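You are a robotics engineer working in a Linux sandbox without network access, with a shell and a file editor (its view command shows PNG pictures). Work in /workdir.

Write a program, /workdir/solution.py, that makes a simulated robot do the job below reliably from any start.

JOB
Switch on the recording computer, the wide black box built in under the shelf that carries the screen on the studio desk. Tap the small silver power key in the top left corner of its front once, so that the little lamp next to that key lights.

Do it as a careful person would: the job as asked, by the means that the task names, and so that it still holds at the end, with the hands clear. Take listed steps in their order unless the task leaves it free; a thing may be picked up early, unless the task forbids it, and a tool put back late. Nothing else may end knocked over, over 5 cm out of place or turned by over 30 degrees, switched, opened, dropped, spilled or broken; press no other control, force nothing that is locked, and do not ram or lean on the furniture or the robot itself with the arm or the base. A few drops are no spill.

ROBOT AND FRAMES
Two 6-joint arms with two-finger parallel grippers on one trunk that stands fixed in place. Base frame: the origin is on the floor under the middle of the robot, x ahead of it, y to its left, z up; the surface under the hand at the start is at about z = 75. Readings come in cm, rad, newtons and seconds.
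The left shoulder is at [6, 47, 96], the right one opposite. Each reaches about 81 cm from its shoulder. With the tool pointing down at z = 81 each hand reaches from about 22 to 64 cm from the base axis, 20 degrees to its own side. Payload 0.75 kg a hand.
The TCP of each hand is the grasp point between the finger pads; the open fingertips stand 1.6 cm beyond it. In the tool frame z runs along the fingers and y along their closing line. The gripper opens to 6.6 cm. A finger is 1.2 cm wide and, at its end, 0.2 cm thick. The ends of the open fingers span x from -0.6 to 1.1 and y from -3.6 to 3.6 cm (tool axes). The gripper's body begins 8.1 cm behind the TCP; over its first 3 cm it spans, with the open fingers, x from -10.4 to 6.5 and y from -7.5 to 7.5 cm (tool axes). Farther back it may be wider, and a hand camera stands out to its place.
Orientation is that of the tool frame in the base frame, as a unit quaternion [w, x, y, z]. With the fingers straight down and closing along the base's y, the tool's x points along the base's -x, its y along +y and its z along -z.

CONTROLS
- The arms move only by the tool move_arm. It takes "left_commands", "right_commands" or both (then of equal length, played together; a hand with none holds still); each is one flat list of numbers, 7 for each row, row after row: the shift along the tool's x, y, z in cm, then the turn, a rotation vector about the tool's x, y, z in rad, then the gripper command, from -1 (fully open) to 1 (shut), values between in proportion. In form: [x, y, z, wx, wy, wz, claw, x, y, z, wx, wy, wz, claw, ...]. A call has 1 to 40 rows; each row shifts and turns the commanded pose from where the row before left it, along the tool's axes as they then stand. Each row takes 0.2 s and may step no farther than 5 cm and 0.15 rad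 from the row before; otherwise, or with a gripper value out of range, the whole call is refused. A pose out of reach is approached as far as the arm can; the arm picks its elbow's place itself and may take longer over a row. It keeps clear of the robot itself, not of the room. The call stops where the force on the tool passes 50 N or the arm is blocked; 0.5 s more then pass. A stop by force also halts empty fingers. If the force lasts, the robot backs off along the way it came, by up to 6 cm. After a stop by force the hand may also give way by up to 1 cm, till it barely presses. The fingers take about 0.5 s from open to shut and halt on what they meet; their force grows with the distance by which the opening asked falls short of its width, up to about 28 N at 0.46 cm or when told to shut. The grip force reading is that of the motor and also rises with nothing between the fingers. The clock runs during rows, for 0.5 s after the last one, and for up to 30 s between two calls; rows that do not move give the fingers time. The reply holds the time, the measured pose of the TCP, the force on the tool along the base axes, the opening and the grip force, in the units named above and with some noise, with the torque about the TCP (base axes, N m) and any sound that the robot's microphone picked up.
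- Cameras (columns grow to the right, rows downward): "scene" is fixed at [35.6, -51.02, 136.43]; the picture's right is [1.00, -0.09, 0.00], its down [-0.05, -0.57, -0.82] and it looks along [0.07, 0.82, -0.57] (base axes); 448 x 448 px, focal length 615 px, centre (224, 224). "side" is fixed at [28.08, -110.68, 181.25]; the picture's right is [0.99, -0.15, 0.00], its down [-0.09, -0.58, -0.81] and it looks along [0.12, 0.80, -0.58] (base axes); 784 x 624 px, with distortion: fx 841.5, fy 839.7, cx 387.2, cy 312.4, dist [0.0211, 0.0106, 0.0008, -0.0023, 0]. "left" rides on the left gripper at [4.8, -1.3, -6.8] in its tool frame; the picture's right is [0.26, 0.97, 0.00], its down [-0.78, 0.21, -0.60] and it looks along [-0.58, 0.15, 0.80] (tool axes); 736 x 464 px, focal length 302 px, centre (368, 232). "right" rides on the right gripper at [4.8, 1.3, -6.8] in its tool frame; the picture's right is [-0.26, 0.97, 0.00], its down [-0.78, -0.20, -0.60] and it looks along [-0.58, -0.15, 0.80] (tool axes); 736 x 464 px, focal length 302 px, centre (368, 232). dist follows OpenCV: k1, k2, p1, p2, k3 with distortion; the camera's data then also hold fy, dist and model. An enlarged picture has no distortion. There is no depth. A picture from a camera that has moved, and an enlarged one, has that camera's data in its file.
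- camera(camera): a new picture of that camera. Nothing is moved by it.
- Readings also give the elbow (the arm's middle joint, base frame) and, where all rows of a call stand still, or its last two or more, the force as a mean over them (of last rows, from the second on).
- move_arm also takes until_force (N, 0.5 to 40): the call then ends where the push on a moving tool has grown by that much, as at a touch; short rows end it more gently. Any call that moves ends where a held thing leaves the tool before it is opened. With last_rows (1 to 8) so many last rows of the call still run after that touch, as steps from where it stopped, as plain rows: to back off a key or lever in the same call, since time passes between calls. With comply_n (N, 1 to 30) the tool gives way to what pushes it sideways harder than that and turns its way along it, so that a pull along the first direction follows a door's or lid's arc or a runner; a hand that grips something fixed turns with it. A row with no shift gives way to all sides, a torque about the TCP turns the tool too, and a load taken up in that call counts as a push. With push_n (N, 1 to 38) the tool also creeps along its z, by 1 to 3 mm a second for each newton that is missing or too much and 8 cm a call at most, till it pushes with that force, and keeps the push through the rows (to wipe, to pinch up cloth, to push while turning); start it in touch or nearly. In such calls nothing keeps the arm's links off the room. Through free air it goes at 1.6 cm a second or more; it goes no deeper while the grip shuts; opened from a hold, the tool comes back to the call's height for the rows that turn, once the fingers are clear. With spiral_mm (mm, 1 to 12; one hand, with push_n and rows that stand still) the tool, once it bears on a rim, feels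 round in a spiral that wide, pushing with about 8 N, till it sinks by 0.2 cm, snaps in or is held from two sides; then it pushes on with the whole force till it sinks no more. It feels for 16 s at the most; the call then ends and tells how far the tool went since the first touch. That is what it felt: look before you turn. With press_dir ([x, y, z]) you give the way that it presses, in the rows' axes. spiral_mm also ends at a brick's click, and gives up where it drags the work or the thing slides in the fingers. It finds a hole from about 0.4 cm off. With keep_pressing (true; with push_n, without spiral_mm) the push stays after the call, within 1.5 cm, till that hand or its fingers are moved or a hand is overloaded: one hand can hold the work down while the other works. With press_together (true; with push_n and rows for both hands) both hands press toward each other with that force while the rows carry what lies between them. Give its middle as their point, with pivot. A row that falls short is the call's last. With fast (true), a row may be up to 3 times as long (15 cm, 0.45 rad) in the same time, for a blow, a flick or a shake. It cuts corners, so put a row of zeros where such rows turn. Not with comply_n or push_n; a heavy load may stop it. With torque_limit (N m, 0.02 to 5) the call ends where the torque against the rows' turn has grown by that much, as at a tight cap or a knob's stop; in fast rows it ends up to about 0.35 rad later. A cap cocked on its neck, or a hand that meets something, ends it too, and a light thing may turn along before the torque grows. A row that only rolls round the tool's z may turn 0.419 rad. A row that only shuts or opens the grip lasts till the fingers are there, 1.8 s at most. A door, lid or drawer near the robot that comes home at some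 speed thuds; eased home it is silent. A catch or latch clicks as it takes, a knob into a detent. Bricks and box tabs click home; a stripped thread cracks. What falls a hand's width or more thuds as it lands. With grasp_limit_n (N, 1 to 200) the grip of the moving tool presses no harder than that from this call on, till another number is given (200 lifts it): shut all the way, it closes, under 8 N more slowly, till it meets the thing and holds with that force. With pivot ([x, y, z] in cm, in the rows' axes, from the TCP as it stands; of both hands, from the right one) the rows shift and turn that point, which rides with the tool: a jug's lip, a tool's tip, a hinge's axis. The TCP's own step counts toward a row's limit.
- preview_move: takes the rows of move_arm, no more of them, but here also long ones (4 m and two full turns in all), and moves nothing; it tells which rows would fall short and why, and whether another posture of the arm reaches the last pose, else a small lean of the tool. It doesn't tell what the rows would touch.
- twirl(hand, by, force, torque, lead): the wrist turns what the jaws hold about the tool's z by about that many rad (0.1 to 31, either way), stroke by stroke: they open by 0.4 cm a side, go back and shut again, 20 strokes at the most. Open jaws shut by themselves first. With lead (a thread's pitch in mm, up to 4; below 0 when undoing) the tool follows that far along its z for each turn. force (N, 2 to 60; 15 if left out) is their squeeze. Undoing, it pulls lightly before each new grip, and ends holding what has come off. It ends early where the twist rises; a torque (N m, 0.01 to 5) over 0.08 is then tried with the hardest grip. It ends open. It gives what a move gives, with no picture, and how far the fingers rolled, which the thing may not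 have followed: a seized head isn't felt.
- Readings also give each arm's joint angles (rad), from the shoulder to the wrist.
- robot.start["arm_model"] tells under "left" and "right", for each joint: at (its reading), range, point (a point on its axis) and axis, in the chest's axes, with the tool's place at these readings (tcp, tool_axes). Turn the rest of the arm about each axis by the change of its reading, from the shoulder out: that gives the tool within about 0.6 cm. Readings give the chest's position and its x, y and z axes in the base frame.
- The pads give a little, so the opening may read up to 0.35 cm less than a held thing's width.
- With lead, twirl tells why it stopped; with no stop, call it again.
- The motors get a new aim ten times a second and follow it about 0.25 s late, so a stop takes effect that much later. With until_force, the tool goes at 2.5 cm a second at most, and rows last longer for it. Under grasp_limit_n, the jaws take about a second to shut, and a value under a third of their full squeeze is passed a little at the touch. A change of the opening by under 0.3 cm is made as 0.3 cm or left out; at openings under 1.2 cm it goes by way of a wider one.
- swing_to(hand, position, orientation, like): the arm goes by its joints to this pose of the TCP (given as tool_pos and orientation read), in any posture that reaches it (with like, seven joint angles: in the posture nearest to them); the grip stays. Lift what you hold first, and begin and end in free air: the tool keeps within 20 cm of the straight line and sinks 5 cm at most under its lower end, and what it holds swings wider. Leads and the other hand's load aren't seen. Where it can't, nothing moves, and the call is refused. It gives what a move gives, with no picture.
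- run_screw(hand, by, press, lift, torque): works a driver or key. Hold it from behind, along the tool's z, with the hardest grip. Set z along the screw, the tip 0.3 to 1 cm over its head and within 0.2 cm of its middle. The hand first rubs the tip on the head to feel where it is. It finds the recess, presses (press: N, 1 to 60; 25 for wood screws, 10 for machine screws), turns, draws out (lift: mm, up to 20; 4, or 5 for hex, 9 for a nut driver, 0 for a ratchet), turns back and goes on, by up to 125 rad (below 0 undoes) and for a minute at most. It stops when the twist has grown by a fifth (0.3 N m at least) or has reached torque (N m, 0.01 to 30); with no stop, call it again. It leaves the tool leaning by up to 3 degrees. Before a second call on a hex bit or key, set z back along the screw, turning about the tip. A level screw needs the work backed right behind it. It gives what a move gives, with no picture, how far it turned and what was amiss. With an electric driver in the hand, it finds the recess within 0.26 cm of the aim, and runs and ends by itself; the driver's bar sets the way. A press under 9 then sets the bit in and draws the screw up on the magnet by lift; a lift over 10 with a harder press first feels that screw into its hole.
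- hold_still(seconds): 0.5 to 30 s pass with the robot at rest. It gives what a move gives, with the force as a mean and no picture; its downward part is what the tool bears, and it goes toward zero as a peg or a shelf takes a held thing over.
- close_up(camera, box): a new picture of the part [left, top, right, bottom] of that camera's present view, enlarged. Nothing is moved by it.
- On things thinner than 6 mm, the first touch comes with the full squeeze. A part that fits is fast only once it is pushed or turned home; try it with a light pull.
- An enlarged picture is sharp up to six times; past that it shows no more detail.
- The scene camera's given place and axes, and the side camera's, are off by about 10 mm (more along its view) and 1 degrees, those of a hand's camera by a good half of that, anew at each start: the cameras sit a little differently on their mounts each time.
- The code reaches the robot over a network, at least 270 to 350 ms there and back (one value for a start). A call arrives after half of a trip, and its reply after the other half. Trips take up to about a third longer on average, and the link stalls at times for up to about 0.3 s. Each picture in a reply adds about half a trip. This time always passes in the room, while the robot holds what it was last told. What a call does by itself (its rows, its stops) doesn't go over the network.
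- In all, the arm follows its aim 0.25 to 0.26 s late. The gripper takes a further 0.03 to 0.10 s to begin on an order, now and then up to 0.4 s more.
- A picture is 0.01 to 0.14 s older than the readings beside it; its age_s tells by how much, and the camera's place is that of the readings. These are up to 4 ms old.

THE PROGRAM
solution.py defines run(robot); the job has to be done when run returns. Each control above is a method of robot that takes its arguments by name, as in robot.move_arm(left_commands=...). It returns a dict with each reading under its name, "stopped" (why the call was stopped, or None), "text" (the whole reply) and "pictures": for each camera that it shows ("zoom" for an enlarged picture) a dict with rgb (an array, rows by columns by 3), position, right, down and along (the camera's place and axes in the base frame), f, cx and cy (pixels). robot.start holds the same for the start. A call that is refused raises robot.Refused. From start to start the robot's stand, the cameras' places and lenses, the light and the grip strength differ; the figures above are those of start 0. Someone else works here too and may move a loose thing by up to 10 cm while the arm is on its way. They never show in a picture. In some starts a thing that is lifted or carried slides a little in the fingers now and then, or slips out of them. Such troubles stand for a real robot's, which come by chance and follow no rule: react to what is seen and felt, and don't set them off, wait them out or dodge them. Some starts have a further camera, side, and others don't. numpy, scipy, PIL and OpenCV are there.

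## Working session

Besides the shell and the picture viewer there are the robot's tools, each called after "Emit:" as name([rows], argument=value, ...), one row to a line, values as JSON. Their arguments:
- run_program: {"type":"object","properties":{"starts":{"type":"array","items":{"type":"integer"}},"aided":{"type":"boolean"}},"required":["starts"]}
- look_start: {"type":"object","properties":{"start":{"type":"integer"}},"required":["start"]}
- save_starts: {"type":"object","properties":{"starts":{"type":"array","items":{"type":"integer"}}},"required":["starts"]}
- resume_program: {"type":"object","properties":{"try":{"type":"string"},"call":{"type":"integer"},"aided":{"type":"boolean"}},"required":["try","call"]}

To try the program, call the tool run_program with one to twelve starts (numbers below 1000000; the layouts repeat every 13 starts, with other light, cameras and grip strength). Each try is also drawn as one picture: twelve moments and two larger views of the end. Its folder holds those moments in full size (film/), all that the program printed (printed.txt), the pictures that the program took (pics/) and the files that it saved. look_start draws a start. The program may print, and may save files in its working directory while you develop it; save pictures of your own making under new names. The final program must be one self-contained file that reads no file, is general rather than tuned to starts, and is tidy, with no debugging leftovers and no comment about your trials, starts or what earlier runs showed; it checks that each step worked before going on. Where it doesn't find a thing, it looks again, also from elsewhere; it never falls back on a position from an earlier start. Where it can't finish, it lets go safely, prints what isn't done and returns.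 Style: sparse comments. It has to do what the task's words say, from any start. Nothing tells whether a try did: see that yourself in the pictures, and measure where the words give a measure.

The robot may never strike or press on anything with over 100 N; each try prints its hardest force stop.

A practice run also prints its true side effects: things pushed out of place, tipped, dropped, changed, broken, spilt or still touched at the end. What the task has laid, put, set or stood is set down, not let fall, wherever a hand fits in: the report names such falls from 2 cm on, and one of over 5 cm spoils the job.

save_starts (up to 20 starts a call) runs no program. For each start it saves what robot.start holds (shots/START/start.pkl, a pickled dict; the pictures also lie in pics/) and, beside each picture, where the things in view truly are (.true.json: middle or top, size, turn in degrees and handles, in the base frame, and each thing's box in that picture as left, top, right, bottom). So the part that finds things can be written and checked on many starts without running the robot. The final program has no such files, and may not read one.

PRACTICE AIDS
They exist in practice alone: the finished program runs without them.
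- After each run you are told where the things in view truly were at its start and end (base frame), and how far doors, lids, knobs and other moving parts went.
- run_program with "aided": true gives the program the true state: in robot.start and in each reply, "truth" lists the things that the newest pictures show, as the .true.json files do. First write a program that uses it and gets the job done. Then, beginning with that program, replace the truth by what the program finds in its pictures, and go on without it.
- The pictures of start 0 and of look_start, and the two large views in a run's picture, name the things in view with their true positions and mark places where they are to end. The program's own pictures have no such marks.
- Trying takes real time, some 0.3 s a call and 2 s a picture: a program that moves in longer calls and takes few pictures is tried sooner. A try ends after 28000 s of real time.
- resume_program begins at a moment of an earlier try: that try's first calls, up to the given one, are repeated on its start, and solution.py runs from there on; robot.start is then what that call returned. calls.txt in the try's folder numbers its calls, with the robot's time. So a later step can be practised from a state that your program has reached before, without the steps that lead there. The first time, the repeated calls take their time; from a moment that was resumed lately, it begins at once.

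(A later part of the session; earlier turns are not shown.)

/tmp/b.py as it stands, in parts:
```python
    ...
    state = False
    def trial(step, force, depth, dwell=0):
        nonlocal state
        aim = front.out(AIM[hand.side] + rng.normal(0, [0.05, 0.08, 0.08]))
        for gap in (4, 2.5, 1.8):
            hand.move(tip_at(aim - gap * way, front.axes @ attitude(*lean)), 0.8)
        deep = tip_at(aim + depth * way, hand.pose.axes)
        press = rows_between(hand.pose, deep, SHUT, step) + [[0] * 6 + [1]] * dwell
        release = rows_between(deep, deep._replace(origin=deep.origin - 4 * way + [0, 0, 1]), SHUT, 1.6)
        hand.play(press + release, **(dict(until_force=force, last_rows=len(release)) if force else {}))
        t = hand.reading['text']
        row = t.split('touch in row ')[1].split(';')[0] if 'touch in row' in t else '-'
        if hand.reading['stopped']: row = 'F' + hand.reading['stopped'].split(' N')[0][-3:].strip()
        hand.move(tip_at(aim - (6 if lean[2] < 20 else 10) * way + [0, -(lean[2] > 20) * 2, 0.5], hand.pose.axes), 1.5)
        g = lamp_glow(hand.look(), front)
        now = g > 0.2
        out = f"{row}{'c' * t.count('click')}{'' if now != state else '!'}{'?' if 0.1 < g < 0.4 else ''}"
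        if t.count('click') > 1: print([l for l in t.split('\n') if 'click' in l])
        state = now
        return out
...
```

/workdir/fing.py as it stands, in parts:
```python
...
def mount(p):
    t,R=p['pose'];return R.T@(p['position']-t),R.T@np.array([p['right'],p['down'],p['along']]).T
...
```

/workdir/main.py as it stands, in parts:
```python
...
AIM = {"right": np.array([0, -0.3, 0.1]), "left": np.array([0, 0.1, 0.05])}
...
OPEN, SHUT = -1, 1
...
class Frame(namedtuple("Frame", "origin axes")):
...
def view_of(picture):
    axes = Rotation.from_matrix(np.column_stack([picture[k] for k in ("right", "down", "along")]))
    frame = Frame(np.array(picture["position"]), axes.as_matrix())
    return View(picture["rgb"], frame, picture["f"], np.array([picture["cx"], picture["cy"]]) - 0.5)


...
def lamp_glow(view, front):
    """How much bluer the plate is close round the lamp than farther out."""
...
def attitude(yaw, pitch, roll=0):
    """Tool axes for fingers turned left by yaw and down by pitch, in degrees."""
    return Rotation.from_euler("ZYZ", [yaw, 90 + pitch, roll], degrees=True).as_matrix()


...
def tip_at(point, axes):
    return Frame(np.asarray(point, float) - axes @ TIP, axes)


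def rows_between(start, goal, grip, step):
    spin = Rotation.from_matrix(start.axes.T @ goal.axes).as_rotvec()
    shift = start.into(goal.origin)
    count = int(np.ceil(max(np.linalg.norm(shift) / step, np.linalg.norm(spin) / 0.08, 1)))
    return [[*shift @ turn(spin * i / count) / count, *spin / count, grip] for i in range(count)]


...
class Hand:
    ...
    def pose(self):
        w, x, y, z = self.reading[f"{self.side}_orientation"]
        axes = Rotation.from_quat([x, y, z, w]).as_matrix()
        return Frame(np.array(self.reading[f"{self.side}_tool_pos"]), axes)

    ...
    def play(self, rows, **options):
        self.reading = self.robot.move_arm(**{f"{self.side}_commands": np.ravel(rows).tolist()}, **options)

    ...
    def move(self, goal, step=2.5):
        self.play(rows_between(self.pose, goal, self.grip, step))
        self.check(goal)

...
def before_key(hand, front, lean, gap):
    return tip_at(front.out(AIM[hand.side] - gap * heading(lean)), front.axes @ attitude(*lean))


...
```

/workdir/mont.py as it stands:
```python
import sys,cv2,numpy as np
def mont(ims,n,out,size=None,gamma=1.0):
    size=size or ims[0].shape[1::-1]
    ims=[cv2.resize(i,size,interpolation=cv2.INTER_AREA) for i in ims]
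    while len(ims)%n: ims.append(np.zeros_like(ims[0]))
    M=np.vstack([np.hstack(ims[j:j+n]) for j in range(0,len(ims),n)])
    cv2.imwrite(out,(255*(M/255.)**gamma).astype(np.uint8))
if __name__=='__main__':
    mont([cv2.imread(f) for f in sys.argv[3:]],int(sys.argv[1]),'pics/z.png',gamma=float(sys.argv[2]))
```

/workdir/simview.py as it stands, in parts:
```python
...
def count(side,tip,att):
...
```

Emit:
resume_program(try="013_start207", call=26)

```text
start 207: the program ran to its end; ended at 152 s after 85 calls; force stops 0; side effects: none; picture: runs/020_start207/film.png
truly, at the start (base frame, cm): recording computer power button middle [59.7, -5.9, 83.8], slid to -0.0 (shut 0.0, open 0.3); desk microphone middle [51.2, 2.6, 88.3], turned -6.0 degrees; recording computer gain knob middle [57.3, -21.7, 79.6], turned to 0.0 degrees (shut 0.0, open 270.0); recording computer monitor knob middle [56.4, -29.2, 79.6], turned to 135.0 degrees (shut 0.0, open 270.0); recording computer phantom power switch middle [57.6, -13.7, 78.9], turned to -0.0 degrees (shut 0.0, open 50.0); recording computer phones knob middle [55.6, -36.6, 79.6], turned to 135.0 degrees (shut 0.0, open 270.0); escape key middle [24.7, -37.3, 75.8], slid to -0.0 (shut 0.0, open 0.3); microphone lead middle [54.6, -9.6, 74.8]; trackball middle [41.7, -43.1, 76.5], turned -26.0 degrees; wide screen middle [69.7, -39.7, 111.8], turned -96.0 degrees; space bar middle [23.9, -48.3, 75.8], slid to -0.0 (shut 0.0, open 0.3)
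truly, at the end (base frame, cm): recording computer power button middle [59.7, -5.9, 83.8], slid to -0.0 (shut 0.0, open 0.3); desk microphone middle [51.2, 2.6, 88.3], turned -6.0 degrees; recording computer phantom power switch middle [57.6, -13.7, 78.9], turned to -0.0 degrees (shut 0.0, open 50.0); microphone lead middle [54.6, -9.6, 74.8]; recording computer gain knob middle [57.3, -21.7, 79.6], turned to 0.0 degrees (shut 0.0, open 270.0); recording computer monitor knob middle [56.4, -29.2, 79.6], turned to 135.0 degrees (shut 0.0, open 270.0); recording computer phones knob middle [55.6, -36.6, 79.6], turned to 135.0 degrees (shut 0.0, open 270.0); trackball middle [41.7, -43.1, 76.5], turned -26.0 degrees
truly, parts that move: recording computer power button slides from 0 (shut) to 3 (open) mm: -0 at the start, -0 to -0 on the way, -0 at the end; recording computer gain knob turns from 0 (shut) to 270 (open) degrees: 0 at the start, 0 to 0 on the way, 0 at the end; recording computer monitor knob turns from 0 (shut) to 270 (open) degrees: 135 at the start, 135 to 135 on the way, 135 at the end; recording computer phantom power switch turns from 0 (shut) to 50 (open) degrees: -0 at the start, -0 to -0 on the way, -0 at the end; recording computer phones knob turns from 0 (shut) to 270 (open) degrees: 135 at the start, 135 to 135 on the way, 135 at the end; escape key slides from 0 (shut) to 3 (open) mm: -0 at the start, -0 to -0 on the way, -0 at the end; space bar slides from 0 (shut) to 3 (open) mm: -0 at the start, -0 to -0 on the way, -0 at the end
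right (16, 10, 0) [-1.76 -0.55  0.32]
-0.1:-! 0.0:-! 0.1:-! 0.2:-! 0.3:-! 0.4:-! 0.5:- 0.6:-c! 0.7:-! 0.8:-c 0.9:-c 1.0:-c 1.1:-c 1.2:-c
```

Emit:
resume_program(try="013_start216", call=26)

```text
start 216: the program ran to its end; ended at 150 s after 85 calls; force stops 1, the hardest at 50 N; side effects: none; picture: runs/021_start216/film.png
truly, at the start (base frame, cm): recording computer power button middle [59.7, -5.6, 84.2], slid to -0.0 (shut 0.0, open 0.3); desk microphone middle [51.1, 2.9, 88.6], turned -6.0 degrees; recording computer gain knob middle [57.3, -21.4, 79.9], turned to 0.0 degrees (shut 0.0, open 270.0); recording computer phantom power switch middle [57.6, -13.4, 79.2], turned to -0.0 degrees (shut 0.0, open 50.0); escape key middle [24.8, -37.2, 76.1], slid to -0.0 (shut 0.0, open 0.3); microphone lead middle [54.6, -9.3, 75.1]; recording computer monitor knob middle [56.5, -28.9, 79.9], turned to 135.0 degrees (shut 0.0, open 270.0); recording computer phones knob middle [55.7, -36.3, 79.9], turned to 135.0 degrees (shut 0.0, open 270.0); trackball middle [41.9, -42.9, 76.8], turned -26.0 degrees; space bar middle [24.0, -48.1, 76.1], slid to -0.0 (shut 0.0, open 0.3)
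truly, at the end (base frame, cm): recording computer power button middle [59.7, -5.6, 84.2], slid to -0.0 (shut 0.0, open 0.3); recording computer phantom power switch middle [57.6, -13.4, 79.2], turned to -0.0 degrees (shut 0.0, open 50.0); microphone lead middle [54.6, -9.3, 75.1]; desk microphone middle [51.1, 2.9, 88.6], turned -6.0 degrees; recording computer gain knob middle [57.3, -21.4, 79.9], turned to 0.0 degrees (shut 0.0, open 270.0); recording computer monitor knob middle [56.5, -28.9, 79.9], turned to 135.0 degrees (shut 0.0, open 270.0); recording computer phones knob middle [55.7, -36.3, 79.9], turned to 135.0 degrees (shut 0.0, open 270.0); trackball middle [41.9, -42.9, 76.8], turned -26.0 degrees; escape key middle [24.8, -37.2, 76.1], slid to -0.0 (shut 0.0, open 0.3)
truly, parts that move: recording computer power button slides from 0 (shut) to 3 (open) mm: -0 at the start, -0 to 1.5 on the way, -0 at the end; recording computer gain knob turns from 0 (shut) to 270 (open) degrees: 0 at the start, 0 to 0 on the way, 0 at the end; recording computer phantom power switch turns from 0 (shut) to 50 (open) degrees: -0 at the start, -0 to -0 on the way, -0 at the end; escape key slides from 0 (shut) to 3 (open) mm: -0 at the start, -0 to -0 on the way, -0 at the end; recording computer monitor knob turns from 0 (shut) to 270 (open) degrees: 135 at the start, 135 to 135 on the way, 135 at the end; recording computer phones knob turns from 0 (shut) to 270 (open) degrees: 135 at the start, 135 to 135 on the way, 135 at the end; space bar slides from 0 (shut) to 3 (open) mm: -0 at the start, -0 to -0 on the way, -0 at the end
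right (18, 10, 0) [-1.7  -0.57  0.5 ]
-0.1:-! 0.0:-! 0.1:-! 0.2:-! 0.3:-! 0.4:- 0.5:-c 0.6:-c 0.7:-c! 0.8:-c! 0.9:-c 1.0:-c 1.1:-c 1.2:F50c
```

Emit:
resume_program(try="013_start211", call=26)

```text
start 211: the program ran to its end; ended at 179 s after 85 calls; force stops 3, the hardest at 50 N; side effects: none; picture: runs/022_start211/film.png
truly, at the start (base frame, cm): recording computer power button middle [62.7, 8.1, 84.0], slid to -0.0 (shut 0.0, open 0.3); desk microphone middle [52.9, 15.0, 88.4], turned 3.0 degrees; escape key middle [33.5, -28.8, 75.9], slid to -0.0 (shut 0.0, open 0.3); microphone lead middle [58.3, 3.6, 74.9]; trackball middle [51.3, -31.6, 76.6], turned -17.0 degrees; recording computer gain knob middle [62.9, -8.0, 79.7], turned to 0.0 degrees (shut 0.0, open 270.0); space bar middle [34.5, -39.8, 75.9], slid to -0.0 (shut 0.0, open 0.3); recording computer monitor knob middle [63.4, -15.4, 79.7], turned to 135.0 degrees (shut 0.0, open 270.0); recording computer phantom power switch middle [61.9, 0.0, 79.0], turned to -0.0 degrees (shut 0.0, open 50.0); recording computer phones knob middle [63.8, -22.9, 79.7], turned to 135.0 degrees (shut 0.0, open 270.0); far studio speaker middle [87.4, 37.5, 107.7], turned -87.0 degrees
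truly, at the end (base frame, cm): recording computer power button middle [62.7, 8.1, 84.0], slid to -0.0 (shut 0.0, open 0.3); desk microphone middle [52.9, 15.0, 88.4], turned 3.0 degrees; microphone lead middle [58.3, 3.6, 74.9]; recording computer phantom power switch middle [61.9, 0.0, 79.0], turned to -0.0 degrees (shut 0.0, open 50.0); recording computer gain knob middle [62.9, -8.0, 79.7], turned to 0.0 degrees (shut 0.0, open 270.0); escape key middle [33.5, -28.8, 75.9], slid to -0.0 (shut 0.0, open 0.3); recording computer monitor knob middle [63.4, -15.4, 79.7], turned to 135.0 degrees (shut 0.0, open 270.0); space bar middle [34.5, -39.8, 75.9], slid to -0.0 (shut 0.0, open 0.3); trackball middle [51.3, -31.6, 76.6], turned -17.0 degrees; computer keyboard middle [40.1, -47.3, 75.4], turned -85.0 degrees; recording computer phones knob middle [63.8, -22.9, 79.7], turned to 135.0 degrees (shut 0.0, open 270.0); enter key middle [35.7, -52.7, 75.9], slid to -0.0 (shut 0.0, open 0.3); desk mat middle [44.6, -54.8, 74.6], turned 5.0 degrees
truly, parts that move: recording computer power button slides from 0 (shut) to 3 (open) mm: -0 at the start, -0 to 3 on the way, -0 at the end; escape key slides from 0 (shut) to 3 (open) mm: -0 at the start, -0 to -0 on the way, -0 at the end; recording computer gain knob turns from 0 (shut) to 270 (open) degrees: 0 at the start, 0 to 0 on the way, 0 at the end; space bar slides from 0 (shut) to 3 (open) mm: -0 at the start, -0 to -0 on the way, -0 at the end; recording computer monitor knob turns from 0 (shut) to 270 (open) degrees: 135 at the start, 135 to 135 on the way, 135 at the end; recording computer phantom power switch turns from 0 (shut) to 50 (open) degrees: -0 at the start, -0 to -0 on the way, -0 at the end;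 recording computer phones knob turns from 0 (shut) to 270 (open) degrees: 135 at the start, 135 to 135 on the way, 135 at the end; enter key slides from 0 (shut) to 3 (open) mm: -0 at the start, -0 to -0 on the way, -0 at the end
left (4, 10, 60) [-1.77  0.03  0.31]
-0.1:-! 0.0:-! 0.1:-! 0.2:-c 0.3:- 0.4:-c 0.5:-c! 0.6:-c! 0.7:-c 0.8:-c 0.9:-c 1.0:F50c 1.1:F50c 1.2:F50c
```

Emit:
resume_program(try="013_start217", call=26)

```text
start 217: the program ran to its end; ended at 180 s after 85 calls; force stops 1, the hardest at 50 N; side effects: none; picture: runs/023_start217/film.png
truly, at the start (base frame, cm): recording computer power button middle [59.5, 6.1, 84.1], slid to -0.0 (shut 0.0, open 0.3); desk microphone middle [50.2, 13.8, 88.5], turned -1.0 degrees; escape key middle [27.5, -28.5, 76.0], slid to -0.0 (shut 0.0, open 0.3); recording computer gain knob middle [58.5, -9.9, 79.8], turned to -0.0 degrees (shut 0.0, open 270.0); recording computer monitor knob middle [58.3, -17.4, 79.8], turned to 135.0 degrees (shut 0.0, open 270.0); recording computer phantom power switch middle [58.0, -1.9, 79.1], turned to -0.0 degrees (shut 0.0, open 50.0); trackball middle [45.0, -32.6, 76.7], turned -21.0 degrees; recording computer phones knob middle [58.2, -24.9, 79.8], turned to 135.0 degrees (shut 0.0, open 270.0); microphone lead middle [54.7, 1.9, 75.0]; space bar middle [27.7, -39.5, 76.0], slid to -0.0 (shut 0.0, open 0.3); wide screen middle [72.5, -26.7, 112.1], turned -91.0 degrees; computer keyboard middle [32.7, -47.4, 75.5], turned -89.0 degrees
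truly, at the end (base frame, cm): recording computer power button middle [59.5, 6.1, 84.1], slid to -0.0 (shut 0.0, open 0.3); desk microphone middle [50.2, 13.8, 88.5], turned -1.0 degrees; microphone lead middle [54.7, 1.9, 75.0]; recording computer phantom power switch middle [58.0, -1.9, 79.1], turned to -0.0 degrees (shut 0.0, open 50.0); recording computer gain knob middle [58.5, -9.9, 79.8], turned to -0.0 degrees (shut 0.0, open 270.0); recording computer monitor knob middle [58.3, -17.4, 79.8], turned to 135.0 degrees (shut 0.0, open 270.0); escape key middle [27.5, -28.5, 76.0], slid to -0.0 (shut 0.0, open 0.3); space bar middle [27.7, -39.5, 76.0], slid to -0.0 (shut 0.0, open 0.3); trackball middle [45.0, -32.6, 76.7], turned -21.0 degrees; computer keyboard middle [32.7, -47.4, 75.5], turned -89.0 degrees; recording computer phones knob middle [58.2, -24.9, 79.8], turned to 135.0 degrees (shut 0.0, open 270.0); enter key middle [27.9, -52.5, 76.0], slid to -0.0 (shut 0.0, open 0.3); desk mat middle [36.6, -55.2, 74.7], turned 0.0 degrees; wide screen middle [72.5, -26.7, 112.1], turned -91.0 degrees
truly, parts that move: recording computer power button slides from 0 (shut) to 3 (open) mm: -0 at the start, -0 to 1.2 on the way, -0 at the end; escape key slides from 0 (shut) to 3 (open) mm: -0 at the start, -0 to -0 on the way, -0 at the end; recording computer gain knob turns from 0 (shut) to 270 (open) degrees: -0 at the start, -0 to -0 on the way, -0 at the end; recording computer monitor knob turns from 0 (shut) to 270 (open) degrees: 135 at the start, 135 to 135 on the way, 135 at the end; recording computer phantom power switch turns from 0 (shut) to 50 (open) degrees: -0 at the start, -0 to -0 on the way, -0 at the end; recording computer phones knob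 turns from 0 (shut) to 270 (open) degrees: 135 at the start, 135 to 135 on the way, 135 at the end; space bar slides from 0 (shut) to 3 (open) mm: -0 at the start, -0 to -0 on the way, -0 at the end; enter key slides from 0 (shut) to 3 (open) mm: -0 at the start, -0 to -0 on the way, -0 at the end
left (8, 10, 60) [-1.85 -0.1   0.37]
-0.1:-! 0.0:-! 0.1:-! 0.2:-! 0.3:-! 0.4:- 0.5:-c! 0.6:-c! 0.7:-c 0.8:-c 0.9:-c 1.0:-c 1.1:-c 1.2:F50c
```

```bash
cd /workdir && python - <<'E'
import cv2,glob
from mont import mont
ims=[]
for d,s in (('020_start207','right'),('021_start216','right'),('022_start211','left'),('023_start217','left')):
    fs=sorted(glob.glob(f'runs/{d}/pics/*_{s}.png'))[-12:]
    for i,f in enumerate(fs):
        im=cv2.imread(f)[70:200,300:425].copy(); cv2.putText(im,f'{0.1*i+0.1:.1f}',(2,12),0,0.45,(0,255,255)); ims.append(im)
mont(ims,12,'pics/z.png',gamma=.7)
E
```

```text
(no output)
```

View /workdir/pics/z.png

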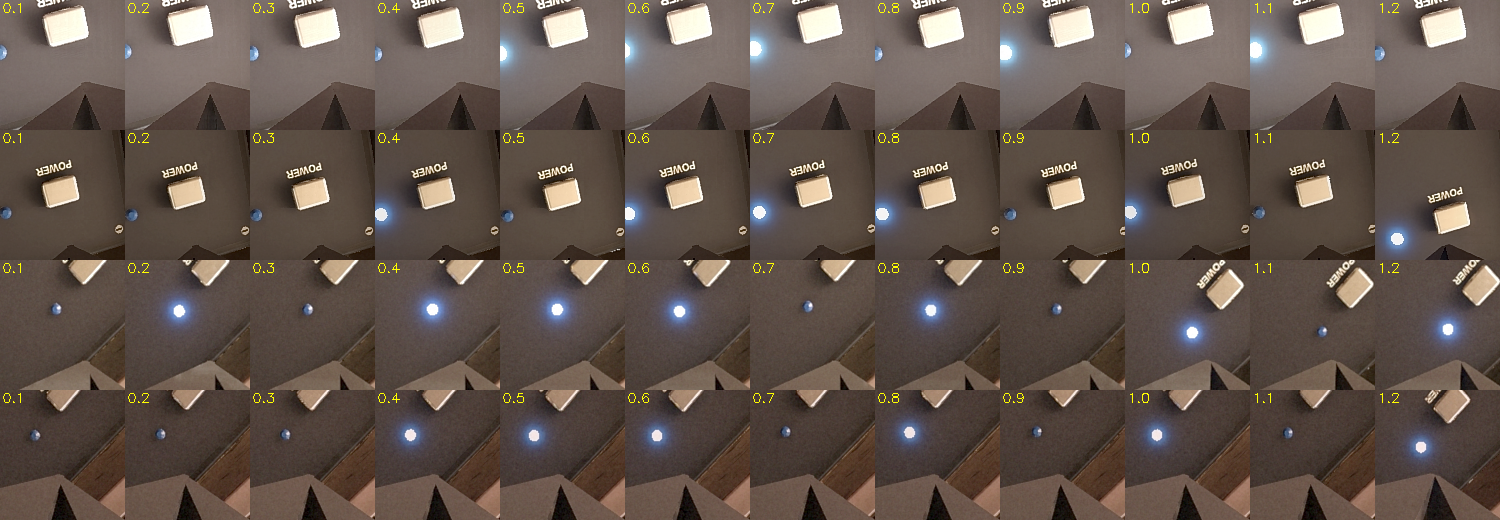

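```bash
cd /workdir && cat > /tmp/head2.py <<'E'
    rng = np.random.default_rng(2)
    state = False
    def see():
        nonlocal state
        r = robot.camera(camera=side)
        view = view_of(r["pictures"][side])._replace(frame=Frame(hand.pose.out(hand.mount.origin), hand.pose.axes @ hand.mount.axes))
        g = lamp_glow(view, front); now = g > 0.2
        key = [t for t in r.get('truth', []) if 'power button' in str(t)]
        see.key = key
        out = ('T' if now != state else '.') + 'c' * hand.reading['text'].count('click') + ('?' if 0.1 < g < 0.35 else '') + ('F' if hand.reading['stopped'] else '')
        state = now
        return out
    def two(step, depth, rstep=1.6, lift=1):
        aim = front.out(AIM[hand.side] + rng.normal(0, [0.05, 0.08, 0.08]))
        for gap in (3, 1.8):
            hand.move(tip_at(aim - gap * way, front.axes @ attitude(*lean)), 0.8)
        deep = tip_at(aim + depth * way, hand.pose.axes)
        hand.play(rows_between(hand.pose, deep, SHUT, step)); a = see()
        hand.play(rows_between(deep, deep._replace(origin=deep.origin - 8 * way + [0, 0, 2 * lift]), SHUT, rstep * 0.9))
        return a + '/' + see()
E
cat /tmp/head2.py > /tmp/b.py; cat >> /tmp/b.py <<'E'
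    hand.move(before_key(hand, front, lean, 7), 0.8)
    for case in ((0.13, 0.6), (1.6, 0.3), (1.6, 0.6)):
        print(case, *[two(*case) for _ in range(20)])
    print(see.key)
E
python mkexp3.py /tmp/b.py >/dev/null
```

```text
(no output)
```

Emit:
resume_program(try="013_start207", call=26, aided=true)

```text
start 207: the program ran to its end; ended at 582 s after 361 calls; force stops 1, the hardest at 50 N; side effects: none; picture: runs/024_start207/film.png
truly, at the start (base frame, cm): recording computer power button middle [59.7, -5.9, 83.8], slid to -0.0 (shut 0.0, open 0.3); desk microphone middle [51.2, 2.6, 88.3], turned -6.0 degrees; recording computer gain knob middle [57.3, -21.7, 79.6], turned to 0.0 degrees (shut 0.0, open 270.0); recording computer monitor knob middle [56.4, -29.2, 79.6], turned to 135.0 degrees (shut 0.0, open 270.0); recording computer phantom power switch middle [57.6, -13.7, 78.9], turned to -0.0 degrees (shut 0.0, open 50.0); recording computer phones knob middle [55.6, -36.6, 79.6], turned to 135.0 degrees (shut 0.0, open 270.0); escape key middle [24.7, -37.3, 75.8], slid to -0.0 (shut 0.0, open 0.3); microphone lead middle [54.6, -9.6, 74.8]; trackball middle [41.7, -43.1, 76.5], turned -26.0 degrees; wide screen middle [69.7, -39.7, 111.8], turned -96.0 degrees; space bar middle [23.9, -48.3, 75.8], slid to -0.0 (shut 0.0, open 0.3)
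truly, at the end (base frame, cm): recording computer power button middle [59.7, -5.9, 83.8], slid to -0.0 (shut 0.0, open 0.3); desk microphone middle [51.2, 2.6, 88.3], turned -6.0 degrees; recording computer phantom power switch middle [57.6, -13.7, 78.9], turned to -0.0 degrees (shut 0.0, open 50.0); microphone lead middle [54.6, -9.6, 74.8]; recording computer gain knob middle [57.3, -21.7, 79.6], turned to 0.0 degrees (shut 0.0, open 270.0); recording computer monitor knob middle [56.4, -29.2, 79.6], turned to 135.0 degrees (shut 0.0, open 270.0); recording computer phones knob middle [55.6, -36.6, 79.6], turned to 135.0 degrees (shut 0.0, open 270.0); trackball middle [41.7, -43.1, 76.5], turned -26.0 degrees
truly, parts that move: recording computer power button slides from 0 (shut) to 3 (open) mm: -0 at the start, -0 to 3 on the way, -0 at the end; recording computer gain knob turns from 0 (shut) to 270 (open) degrees: 0 at the start, 0 to 0 on the way, 0 at the end; recording computer monitor knob turns from 0 (shut) to 270 (open) degrees: 135 at the start, 135 to 135 on the way, 135 at the end; recording computer phantom power switch turns from 0 (shut) to 50 (open) degrees: -0 at the start, -0 to -0 on the way, -0 at the end; recording computer phones knob turns from 0 (shut) to 270 (open) degrees: 135 at the start, 135 to 135 on the way, 135 at the end; escape key slides from 0 (shut) to 3 (open) mm: -0 at the start, -0 to -0 on the way, -0 at the end; space bar slides from 0 (shut) to 3 (open) mm: -0 at the start, -0 to -0 on the way, -0 at the end
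right (16, 10, 0) [-1.76 -0.55  0.32]
(0.13, 0.6) Tc/. .cc/. .c/. .c/. .c/. .c/T Tc/. .c/. .c/. .c/. .c/. .c/T Tc/. .c/T Tc/. .c/T Tc/. .c/T Tc/. .c/T
(1.6, 0.3) Tc/. .c/T Tc/. .c/T Tc/. .c/T Tc/. .c/T Tc/. .c/T Tc/. .c/T Tc/. .c/T Tc/. .c/T Tc/. .c/T Tc/. .c/T
(1.6, 0.6) TcF/. .c/T Tc/. .c/T Tc/. .c/T Tc/. .c/T Tc/. .c/T Tc/. .c/T Tc/. .c/T Tc/. .c/T Tc/. .c/T Tc/. .c/T
[{'name': 'recording computer power button', 'centre': [59.7, -5.9, 83.8], 'handles': [[59.5, -5.9, 83.8]], 'moves': 'slides', 'axis': [0.99, -0.11, 0.0], 'now': -0.0, 'shut_open': [0.0, 0.3]}]
```

```bash
cd /workdir && python - <<'E'
s=open('/tmp/head.py').read()
s=s.replace("else '-'\n","else ''\n").replace("{'' if now != state else '!'}","{('+' if now else '-') if now != state else ('L' if now else 'D')}")
open('/tmp/head.py','w').write(s)
E
cat /tmp/head.py > /tmp/b.py; cat >> /tmp/b.py <<'E'
    hand.move(before_key(hand, front, lean, 7), 0.8)
    for n, dwell in ((2, 1), (2, 2), (3, 1)):
        print(n, dwell, *[f"{d:.1f}:" + ','.join(trial((1.8 + d) / (n - 0.4), 0, d, dwell) for _ in range(2)) for d in np.arange(-0.1, 0.85, 0.1)])
E
python mkexp3.py /tmp/b.py > /dev/null
```

```text
(no output)
```

Emit:
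resume_program(try="013_start216", call=26)

```text
start 216: the program ran to its end; ended at 532 s after 361 calls; force stops 16, the hardest at 63 N; side effects: none; picture: runs/025_start216/film.png
truly, at the start (base frame, cm): recording computer power button middle [59.7, -5.6, 84.2], slid to -0.0 (shut 0.0, open 0.3); desk microphone middle [51.1, 2.9, 88.6], turned -6.0 degrees; recording computer gain knob middle [57.3, -21.4, 79.9], turned to 0.0 degrees (shut 0.0, open 270.0); recording computer phantom power switch middle [57.6, -13.4, 79.2], turned to -0.0 degrees (shut 0.0, open 50.0); escape key middle [24.8, -37.2, 76.1], slid to -0.0 (shut 0.0, open 0.3); microphone lead middle [54.6, -9.3, 75.1]; recording computer monitor knob middle [56.5, -28.9, 79.9], turned to 135.0 degrees (shut 0.0, open 270.0); recording computer phones knob middle [55.7, -36.3, 79.9], turned to 135.0 degrees (shut 0.0, open 270.0); trackball middle [41.9, -42.9, 76.8], turned -26.0 degrees; space bar middle [24.0, -48.1, 76.1], slid to -0.0 (shut 0.0, open 0.3)
truly, at the end (base frame, cm): recording computer power button middle [59.7, -5.6, 84.2], slid to -0.0 (shut 0.0, open 0.3); recording computer phantom power switch middle [57.6, -13.4, 79.2], turned to -0.0 degrees (shut 0.0, open 50.0); microphone lead middle [54.6, -9.3, 75.1]; desk microphone middle [51.1, 2.9, 88.6], turned -6.0 degrees; recording computer gain knob middle [57.3, -21.4, 79.9], turned to 0.0 degrees (shut 0.0, open 270.0); recording computer monitor knob middle [56.5, -28.9, 79.9], turned to 135.0 degrees (shut 0.0, open 270.0); recording computer phones knob middle [55.7, -36.3, 79.9], turned to 135.0 degrees (shut 0.0, open 270.0); trackball middle [41.9, -42.9, 76.8], turned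 -26.0 degrees; escape key middle [24.8, -37.2, 76.1], slid to -0.0 (shut 0.0, open 0.3)
truly, parts that move: recording computer power button slides from 0 (shut) to 3 (open) mm: -0 at the start, -0 to 3 on the way, -0 at the end; recording computer gain knob turns from 0 (shut) to 270 (open) degrees: 0 at the start, 0 to 0 on the way, 0 at the end; recording computer phantom power switch turns from 0 (shut) to 50 (open) degrees: -0 at the start, -0 to -0 on the way, -0 at the end; escape key slides from 0 (shut) to 3 (open) mm: -0 at the start, -0 to -0 on the way, -0 at the end; recording computer monitor knob turns from 0 (shut) to 270 (open) degrees: 135 at the start, 135 to 135 on the way, 135 at the end; recording computer phones knob turns from 0 (shut) to 270 (open) degrees: 135 at the start, 135 to 135 on the way, 135 at the end; space bar slides from 0 (shut) to 3 (open) mm: -0 at the start, -0 to -0 on the way, -0 at the end
right (18, 10, 0) [-1.7  -0.57  0.5 ]
2 1 -0.1:D,D 0.0:+,cL 0.1:cL,cL 0.2:cL,c- 0.3:c+,c- 0.4:c+,c- 0.5:c+,c- 0.6:F50c+,F50c- 0.7:F63c+,F50c- 0.8:F50c+,F50c-
2 2 -0.1:c+,L 0.0:cL,c- 0.1:c+,c- 0.2:c+,c- 0.3:c+,c- 0.4:c+,c- 0.5:c+,F50c- 0.6:c+,F54c- 0.7:F50c+,F50cL 0.8:F50cL,F53c-
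3 1 -0.1:c+,L 0.0:cL,L 0.1:cL,c- 0.2:c+,c- 0.3:c+,c- 0.4:c+,c- 0.5:c+,c- 0.6:c+,c- 0.7:F50c+,F50cL 0.8:F50cL,F50cL
```

Emit:
resume_program(try="013_start211", call=26)

```text
start 211: the program ran to its end; ended at 640 s after 361 calls; force stops 21, the hardest at 50 N; side effects: none; picture: runs/026_start211/film.png
truly, at the start (base frame, cm): recording computer power button middle [62.7, 8.1, 84.0], slid to -0.0 (shut 0.0, open 0.3); desk microphone middle [52.9, 15.0, 88.4], turned 3.0 degrees; escape key middle [33.5, -28.8, 75.9], slid to -0.0 (shut 0.0, open 0.3); microphone lead middle [58.3, 3.6, 74.9]; trackball middle [51.3, -31.6, 76.6], turned -17.0 degrees; recording computer gain knob middle [62.9, -8.0, 79.7], turned to 0.0 degrees (shut 0.0, open 270.0); space bar middle [34.5, -39.8, 75.9], slid to -0.0 (shut 0.0, open 0.3); recording computer monitor knob middle [63.4, -15.4, 79.7], turned to 135.0 degrees (shut 0.0, open 270.0); recording computer phantom power switch middle [61.9, 0.0, 79.0], turned to -0.0 degrees (shut 0.0, open 50.0); recording computer phones knob middle [63.8, -22.9, 79.7], turned to 135.0 degrees (shut 0.0, open 270.0); far studio speaker middle [87.4, 37.5, 107.7], turned -87.0 degrees
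truly, at the end (base frame, cm): recording computer power button middle [62.7, 8.1, 84.0], slid to -0.0 (shut 0.0, open 0.3); desk microphone middle [52.9, 15.0, 88.4], turned 3.0 degrees; microphone lead middle [58.3, 3.6, 74.9]; recording computer phantom power switch middle [61.9, 0.0, 79.0], turned to -0.0 degrees (shut 0.0, open 50.0); recording computer gain knob middle [62.9, -8.0, 79.7], turned to 0.0 degrees (shut 0.0, open 270.0); escape key middle [33.5, -28.8, 75.9], slid to -0.0 (shut 0.0, open 0.3); recording computer monitor knob middle [63.4, -15.4, 79.7], turned to 135.0 degrees (shut 0.0, open 270.0); space bar middle [34.5, -39.8, 75.9], slid to -0.0 (shut 0.0, open 0.3); trackball middle [51.3, -31.6, 76.6], turned -17.0 degrees; computer keyboard middle [40.1, -47.3, 75.4], turned -85.0 degrees; recording computer phones knob middle [63.8, -22.9, 79.7], turned to 135.0 degrees (shut 0.0, open 270.0); enter key middle [35.7, -52.7, 75.9], slid to -0.0 (shut 0.0, open 0.3); desk mat middle [44.6, -54.8, 74.6], turned 5.0 degrees
truly, parts that move: recording computer power button slides from 0 (shut) to 3 (open) mm: -0 at the start, -0 to 3 on the way, -0 at the end; escape key slides from 0 (shut) to 3 (open) mm: -0 at the start, -0 to -0 on the way, -0 at the end; recording computer gain knob turns from 0 (shut) to 270 (open) degrees: 0 at the start, 0 to 0 on the way, 0 at the end; space bar slides from 0 (shut) to 3 (open) mm: -0 at the start, -0 to -0 on the way, -0 at the end; recording computer monitor knob turns from 0 (shut) to 270 (open) degrees: 135 at the start, 135 to 135 on the way, 135 at the end; recording computer phantom power switch turns from 0 (shut) to 50 (open) degrees: -0 at the start, -0 to -0 on the way, -0 at the end;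 recording computer phones knob turns from 0 (shut) to 270 (open) degrees: 135 at the start, 135 to 135 on the way, 135 at the end; enter key slides from 0 (shut) to 3 (open) mm: -0 at the start, -0 to -0 on the way, -0 at the end
left (4, 10, 60) [-1.77  0.03  0.31]
2 1 -0.1:c+,cL 0.0:cL,cL 0.1:cL,cL 0.2:cL,cL 0.3:cL,cL 0.4:cL,c- 0.5:F50c+,F50c- 0.6:F50c+,F50c- 0.7:F50c+,F50cL 0.8:F50cL,F50c-
2 2 -0.1:c+,cL 0.0:cL,c- 0.1:c+,c- 0.2:c+,c- 0.3:c+,c- 0.4:c+,c- 0.5:c+,F50cL 0.6:F50cL,F50c- 0.7:F50c+,F50c- 0.8:F50c+,F50c-
3 1 -0.1:c+,cL 0.0:cL,cL 0.1:cL,cL 0.2:cL,cL 0.3:cL,cL 0.4:cL,c- 0.5:c+,c- 0.6:F50c+,F50c- 0.7:F50c+,F50cL 0.8:F50cL,F50c-
```

Emit:
resume_program(try="013_start207", call=26)

```text
start 207: the program ran to its end; ended at 533 s after 361 calls; force stops 0; side effects: none; picture: runs/027_start207/film.png
truly, at the start (base frame, cm): recording computer power button middle [59.7, -5.9, 83.8], slid to -0.0 (shut 0.0, open 0.3); desk microphone middle [51.2, 2.6, 88.3], turned -6.0 degrees; recording computer gain knob middle [57.3, -21.7, 79.6], turned to 0.0 degrees (shut 0.0, open 270.0); recording computer monitor knob middle [56.4, -29.2, 79.6], turned to 135.0 degrees (shut 0.0, open 270.0); recording computer phantom power switch middle [57.6, -13.7, 78.9], turned to -0.0 degrees (shut 0.0, open 50.0); recording computer phones knob middle [55.6, -36.6, 79.6], turned to 135.0 degrees (shut 0.0, open 270.0); escape key middle [24.7, -37.3, 75.8], slid to -0.0 (shut 0.0, open 0.3); microphone lead middle [54.6, -9.6, 74.8]; trackball middle [41.7, -43.1, 76.5], turned -26.0 degrees; wide screen middle [69.7, -39.7, 111.8], turned -96.0 degrees; space bar middle [23.9, -48.3, 75.8], slid to -0.0 (shut 0.0, open 0.3)
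truly, at the end (base frame, cm): recording computer power button middle [59.7, -5.9, 83.8], slid to -0.0 (shut 0.0, open 0.3); desk microphone middle [51.2, 2.6, 88.3], turned -6.0 degrees; recording computer phantom power switch middle [57.6, -13.7, 78.9], turned to -0.0 degrees (shut 0.0, open 50.0); microphone lead middle [54.6, -9.6, 74.8]; recording computer gain knob middle [57.3, -21.7, 79.6], turned to 0.0 degrees (shut 0.0, open 270.0); recording computer monitor knob middle [56.4, -29.2, 79.6], turned to 135.0 degrees (shut 0.0, open 270.0); recording computer phones knob middle [55.6, -36.6, 79.6], turned to 135.0 degrees (shut 0.0, open 270.0); trackball middle [41.7, -43.1, 76.5], turned -26.0 degrees
truly, parts that move: recording computer power button slides from 0 (shut) to 3 (open) mm: -0 at the start, -0 to -0 on the way, -0 at the end; recording computer gain knob turns from 0 (shut) to 270 (open) degrees: 0 at the start, 0 to 0 on the way, 0 at the end; recording computer monitor knob turns from 0 (shut) to 270 (open) degrees: 135 at the start, 135 to 135 on the way, 135 at the end; recording computer phantom power switch turns from 0 (shut) to 50 (open) degrees: -0 at the start, -0 to -0 on the way, -0 at the end; recording computer phones knob turns from 0 (shut) to 270 (open) degrees: 135 at the start, 135 to 135 on the way, 135 at the end; escape key slides from 0 (shut) to 3 (open) mm: -0 at the start, -0 to -0 on the way, -0 at the end; space bar slides from 0 (shut) to 3 (open) mm: -0 at the start, -0 to -0 on the way, -0 at the end
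right (16, 10, 0) [-1.76 -0.55  0.32]
2 1 -0.1:D,D 0.0:D,+ 0.1:-,+ 0.2:-,+ 0.3:-,c+ 0.4:c-,c+ 0.5:c-,c+ 0.6:c-,c+ 0.7:c-,c+ 0.8:c-,c+
2 2 -0.1:L,L 0.0:L,L 0.1:L,cL 0.2:c-,c+ 0.3:c-,c+ 0.4:c-,c+ 0.5:c-,c+ 0.6:c-,c+ 0.7:c-,c+ 0.8:c-,c+
3 1 -0.1:L,L 0.0:L,L 0.1:L,L 0.2:cL,cL 0.3:c-,c+ 0.4:c-,c+ 0.5:c-,c+ 0.6:c-,c+ 0.7:c-,c+ 0.8:c-,c+
```

```bash
cd /workdir && python - <<'E'
s=open('/tmp/head.py').read()
s=s.replace("dwell=0):","dwell=0, rstep=1.6, lift=1):").replace("[0, 0, 1]), SHUT, 1.6)","[0, 0, lift]), SHUT, rstep)")
open('/tmp/head.py','w').write(s)
E
cat /tmp/head.py > /tmp/b.py; cat >> /tmp/b.py <<'E'
    hand.move(before_key(hand, front, lean, 7), 0.8)
    for n, d, dwell, rstep, lift in ((2, .2, 1, 1.6, 1), (2, .2, 1, 2.5, 1), (2, .2, 1, 4.9, 1), (2, .2, 1, 0.6, 1), (2, .2, 1, 1.6, 0), (2, .2, 1, 1.6, 2), (2, .2, 1, 1.6, -0.7), (2, .2, 2, 4.9, 1), (3, .2, 2, 1.6, 1), (3, .2, 3, 1.6, 1), (3, .4, 2, 1.6, 1), (4, .4, 2, 1.6, 1)):
        print(n, d, dwell, rstep, lift, *[trial((1.8 + d) / (n - 0.4), 0, d, dwell, rstep, lift) for _ in range(6)])
E
python mkexp3.py /tmp/b.py > /dev/null
```

```text
(no output)
```

Emit:
resume_program(try="013_start211", call=26)

```text
start 211: the program ran to its end; ended at 772 s after 433 calls; force stops 5, the hardest at 50 N; side effects: none; picture: runs/028_start211/film.png
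truly, at the start (base frame, cm): recording computer power button middle [62.7, 8.1, 84.0], slid to -0.0 (shut 0.0, open 0.3); desk microphone middle [52.9, 15.0, 88.4], turned 3.0 degrees; escape key middle [33.5, -28.8, 75.9], slid to -0.0 (shut 0.0, open 0.3); microphone lead middle [58.3, 3.6, 74.9]; trackball middle [51.3, -31.6, 76.6], turned -17.0 degrees; recording computer gain knob middle [62.9, -8.0, 79.7], turned to 0.0 degrees (shut 0.0, open 270.0); space bar middle [34.5, -39.8, 75.9], slid to -0.0 (shut 0.0, open 0.3); recording computer monitor knob middle [63.4, -15.4, 79.7], turned to 135.0 degrees (shut 0.0, open 270.0); recording computer phantom power switch middle [61.9, 0.0, 79.0], turned to -0.0 degrees (shut 0.0, open 50.0); recording computer phones knob middle [63.8, -22.9, 79.7], turned to 135.0 degrees (shut 0.0, open 270.0); far studio speaker middle [87.4, 37.5, 107.7], turned -87.0 degrees
truly, at the end (base frame, cm): recording computer power button middle [62.7, 8.1, 84.0], slid to -0.0 (shut 0.0, open 0.3); desk microphone middle [52.9, 15.0, 88.4], turned 3.0 degrees; microphone lead middle [58.3, 3.6, 74.9]; recording computer phantom power switch middle [61.9, 0.0, 79.0], turned to -0.0 degrees (shut 0.0, open 50.0); recording computer gain knob middle [62.9, -8.0, 79.7], turned to 0.0 degrees (shut 0.0, open 270.0); escape key middle [33.5, -28.8, 75.9], slid to -0.0 (shut 0.0, open 0.3); space bar middle [34.5, -39.8, 75.9], slid to -0.0 (shut 0.0, open 0.3); trackball middle [51.3, -31.6, 76.6], turned -17.0 degrees; computer keyboard middle [40.1, -47.3, 75.4], turned -85.0 degrees; recording computer phones knob middle [63.8, -22.9, 79.7], turned to 135.0 degrees (shut 0.0, open 270.0); enter key middle [35.7, -52.7,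 75.9], slid to -0.0 (shut 0.0, open 0.3); desk mat middle [44.6, -54.8, 74.6], turned 5.0 degrees
truly, parts that move: recording computer power button slides from 0 (shut) to 3 (open) mm: -0 at the start, -0 to 3 on the way, -0 at the end; escape key slides from 0 (shut) to 3 (open) mm: -0 at the start, -0 to -0 on the way, -0 at the end; recording computer gain knob turns from 0 (shut) to 270 (open) degrees: 0 at the start, 0 to 0 on the way, 0 at the end; space bar slides from 0 (shut) to 3 (open) mm: -0 at the start, -0 to -0 on the way, -0 at the end; recording computer monitor knob turns from 0 (shut) to 270 (open) degrees: 135 at the start, 135 to 135 on the way, 135 at the end; recording computer phantom power switch turns from 0 (shut) to 50 (open) degrees: -0 at the start, -0 to -0 on the way, -0 at the end; recording computer phones knob turns from 0 (shut) to 270 (open) degrees: 135 at the start, 135 to 135 on the way, 135 at the end; enter key slides from 0 (shut) to 3 (open) mm: -0 at the start, -0 to -0 on the way, -0 at the end
left (4, 10, 60) [-1.77  0.03  0.31]
2 0.2 1 1.6 1 c+ cL cL cL cL cL
2 0.2 1 2.5 1 cL cL cL cL cL cL
2 0.2 1 4.9 1 cL cL cL cL cL cL
2 0.2 1 0.6 1 cL c- c+ c- c+ c-
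2 0.2 1 1.6 0 c+ c- c+ c- c+ c-
2 0.2 1 1.6 2 c+ cL cL cL cL cL
2 0.2 1 1.6 -0.7 cL c- c+ c- c+ c-
2 0.2 2 4.9 1 c+ cL cL c- c+ cL
3 0.2 2 1.6 1 cL c- c+ cL cL c-
3 0.2 3 1.6 1 c+ c- c+ c- c+ c-
3 0.4 2 1.6 1 c+ F50cL cL c- F50c+ c-
4 0.4 2 1.6 1 F50c+ F50c- c+ F50cL cL c-
```

```bash
cd /workdir && python - <<'E'
s=open('/tmp/head.py').read()
old=s[s.index("        release = rows_between"):s.index("        hand.play(press")]
s=s.replace(old,"""        release = rows_between(deep, deep._replace(origin=deep.origin - 2 * way + [0, 0, lift]), SHUT, rstep)
        release += rows_between(deep, deep._replace(origin=deep.origin - 2 * way + [0, 0, 1 - lift]), SHUT, 1.4)
""")
open('/tmp/head3.py','w').write(s)
E
cat /tmp/head3.py > /tmp/b.py; cat >> /tmp/b.py <<'E'
    hand.move(before_key(hand, front, lean, 7), 0.8)
    for dwell, rstep, lift in ((1, 1.1, 0), (1, 1.1, -0.4), (1, 0.7, 0), (2, 1.1, 0), (2, 1.1, -0.4), (2, 0.7, 0)):
        print(dwell, rstep, lift, *[trial(1.5, 0, d, dwell, rstep, lift) for d in np.repeat([0.05, 0.15, 0.25, 0.35, 0.45], 2)])
E
python mkexp3.py /tmp/b.py > /dev/null
```

```text
(no output)
```

Emit:
resume_program(try="013_start211", call=26)

```text
start 211: the program ran to its end; ended at 661 s after 361 calls; force stops 4, the hardest at 50 N; side effects: none; picture: runs/029_start211/film.png
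truly, at the start (base frame, cm): recording computer power button middle [62.7, 8.1, 84.0], slid to -0.0 (shut 0.0, open 0.3); desk microphone middle [52.9, 15.0, 88.4], turned 3.0 degrees; escape key middle [33.5, -28.8, 75.9], slid to -0.0 (shut 0.0, open 0.3); microphone lead middle [58.3, 3.6, 74.9]; trackball middle [51.3, -31.6, 76.6], turned -17.0 degrees; recording computer gain knob middle [62.9, -8.0, 79.7], turned to 0.0 degrees (shut 0.0, open 270.0); space bar middle [34.5, -39.8, 75.9], slid to -0.0 (shut 0.0, open 0.3); recording computer monitor knob middle [63.4, -15.4, 79.7], turned to 135.0 degrees (shut 0.0, open 270.0); recording computer phantom power switch middle [61.9, 0.0, 79.0], turned to -0.0 degrees (shut 0.0, open 50.0); recording computer phones knob middle [63.8, -22.9, 79.7], turned to 135.0 degrees (shut 0.0, open 270.0); far studio speaker middle [87.4, 37.5, 107.7], turned -87.0 degrees
truly, at the end (base frame, cm): recording computer power button middle [62.7, 8.1, 84.0], slid to -0.0 (shut 0.0, open 0.3); desk microphone middle [52.9, 15.0, 88.4], turned 3.0 degrees; recording computer phantom power switch middle [61.9, 0.0, 79.0], turned to -0.0 degrees (shut 0.0, open 50.0); microphone lead middle [58.3, 3.6, 74.9]; recording computer gain knob middle [62.9, -8.0, 79.7], turned to 0.0 degrees (shut 0.0, open 270.0); escape key middle [33.5, -28.8, 75.9], slid to -0.0 (shut 0.0, open 0.3); space bar middle [34.5, -39.8, 75.9], slid to -0.0 (shut 0.0, open 0.3); trackball middle [51.3, -31.6, 76.6], turned -17.0 degrees; computer keyboard middle [40.1, -47.3, 75.4], turned -85.0 degrees; recording computer phones knob middle [63.8, -22.9, 79.7], turned to 135.0 degrees (shut 0.0, open 270.0); enter key middle [35.7, -52.7,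 75.9], slid to -0.0 (shut 0.0, open 0.3); desk mat middle [44.6, -54.8, 74.6], turned 5.0 degrees
truly, parts that move: recording computer power button slides from 0 (shut) to 3 (open) mm: -0 at the start, -0 to 3 on the way, -0 at the end; escape key slides from 0 (shut) to 3 (open) mm: -0 at the start, -0 to -0 on the way, -0 at the end; recording computer gain knob turns from 0 (shut) to 270 (open) degrees: 0 at the start, 0 to 0 on the way, 0 at the end; space bar slides from 0 (shut) to 3 (open) mm: -0 at the start, -0 to -0 on the way, -0 at the end; recording computer monitor knob turns from 0 (shut) to 270 (open) degrees: 135 at the start, 135 to 135 on the way, 135 at the end; recording computer phantom power switch turns from 0 (shut) to 50 (open) degrees: -0 at the start, -0 to -0 on the way, -0 at the end; recording computer phones knob turns from 0 (shut) to 270 (open) degrees: 135 at the start, 135 to 135 on the way, 135 at the end; enter key slides from 0 (shut) to 3 (open) mm: -0 at the start, -0 to -0 on the way, -0 at the end
left (4, 10, 60) [-1.77  0.03  0.31]
1 1.1 0 c+ cL cL c- c+ c- c+ c- c+ F50cL
1 1.1 -0.4 cL c- c+ c- c+ c- c+ c- c+ F50cL
1 0.7 0 cL c- c+ c- c+ c- c+ c- c+ c-
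2 1.1 0 c+ c- c+ c- c+ c- c+ c- F50c+ F50c-
2 1.1 -0.4 c+ c- c+ c- c+ c- c+ c- c+ c-
2 0.7 0 c+ c- c+ c- c+ c- c+ c- c+ c-
```

Emit:
resume_program(try="013_start216", call=26)

```text
start 216: the program ran to its end; ended at 547 s after 361 calls; force stops 0; side effects: none; picture: runs/030_start216/film.png
truly, at the start (base frame, cm): recording computer power button middle [59.7, -5.6, 84.2], slid to -0.0 (shut 0.0, open 0.3); desk microphone middle [51.1, 2.9, 88.6], turned -6.0 degrees; recording computer gain knob middle [57.3, -21.4, 79.9], turned to 0.0 degrees (shut 0.0, open 270.0); recording computer phantom power switch middle [57.6, -13.4, 79.2], turned to -0.0 degrees (shut 0.0, open 50.0); escape key middle [24.8, -37.2, 76.1], slid to -0.0 (shut 0.0, open 0.3); microphone lead middle [54.6, -9.3, 75.1]; recording computer monitor knob middle [56.5, -28.9, 79.9], turned to 135.0 degrees (shut 0.0, open 270.0); recording computer phones knob middle [55.7, -36.3, 79.9], turned to 135.0 degrees (shut 0.0, open 270.0); trackball middle [41.9, -42.9, 76.8], turned -26.0 degrees; space bar middle [24.0, -48.1, 76.1], slid to -0.0 (shut 0.0, open 0.3)
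truly, at the end (base frame, cm): recording computer power button middle [59.7, -5.6, 84.2], slid to -0.0 (shut 0.0, open 0.3); desk microphone middle [51.1, 2.9, 88.6], turned -6.0 degrees; recording computer phantom power switch middle [57.6, -13.4, 79.2], turned to -0.0 degrees (shut 0.0, open 50.0); microphone lead middle [54.6, -9.3, 75.1]; recording computer gain knob middle [57.3, -21.4, 79.9], turned to 0.0 degrees (shut 0.0, open 270.0); recording computer monitor knob middle [56.5, -28.9, 79.9], turned to 135.0 degrees (shut 0.0, open 270.0); recording computer phones knob middle [55.7, -36.3, 79.9], turned to 135.0 degrees (shut 0.0, open 270.0); trackball middle [41.9, -42.9, 76.8], turned -26.0 degrees; escape key middle [24.8, -37.2, 76.1], slid to -0.0 (shut 0.0, open 0.3)
truly, parts that move: recording computer power button slides from 0 (shut) to 3 (open) mm: -0 at the start, -0 to -0 on the way, -0 at the end; recording computer gain knob turns from 0 (shut) to 270 (open) degrees: 0 at the start, 0 to 0 on the way, 0 at the end; recording computer phantom power switch turns from 0 (shut) to 50 (open) degrees: -0 at the start, -0 to -0 on the way, -0 at the end; escape key slides from 0 (shut) to 3 (open) mm: -0 at the start, -0 to -0 on the way, -0 at the end; recording computer monitor knob turns from 0 (shut) to 270 (open) degrees: 135 at the start, 135 to 135 on the way, 135 at the end; recording computer phones knob turns from 0 (shut) to 270 (open) degrees: 135 at the start, 135 to 135 on the way, 135 at the end; space bar slides from 0 (shut) to 3 (open) mm: -0 at the start, -0 to -0 on the way, -0 at the end
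right (18, 10, 0) [-1.7  -0.57  0.5 ]
1 1.1 0 c+ - c+ c- c+ c- c+ c- c+ c-
1 1.1 -0.4 c+ c- c+ c- c+ c- c+ c- c+ c-
1 0.7 0 c+ - c+ c- c+ c- c+ c- c+ c-
2 1.1 0 c+ c- c+ c- c+ c- c+ c- c+ c-
2 1.1 -0.4 c+ c- c+ c- c+ c- c+ c- c+ c-
2 0.7 0 c+ c- c+ c- c+ c- c+ c- c+ c-
```

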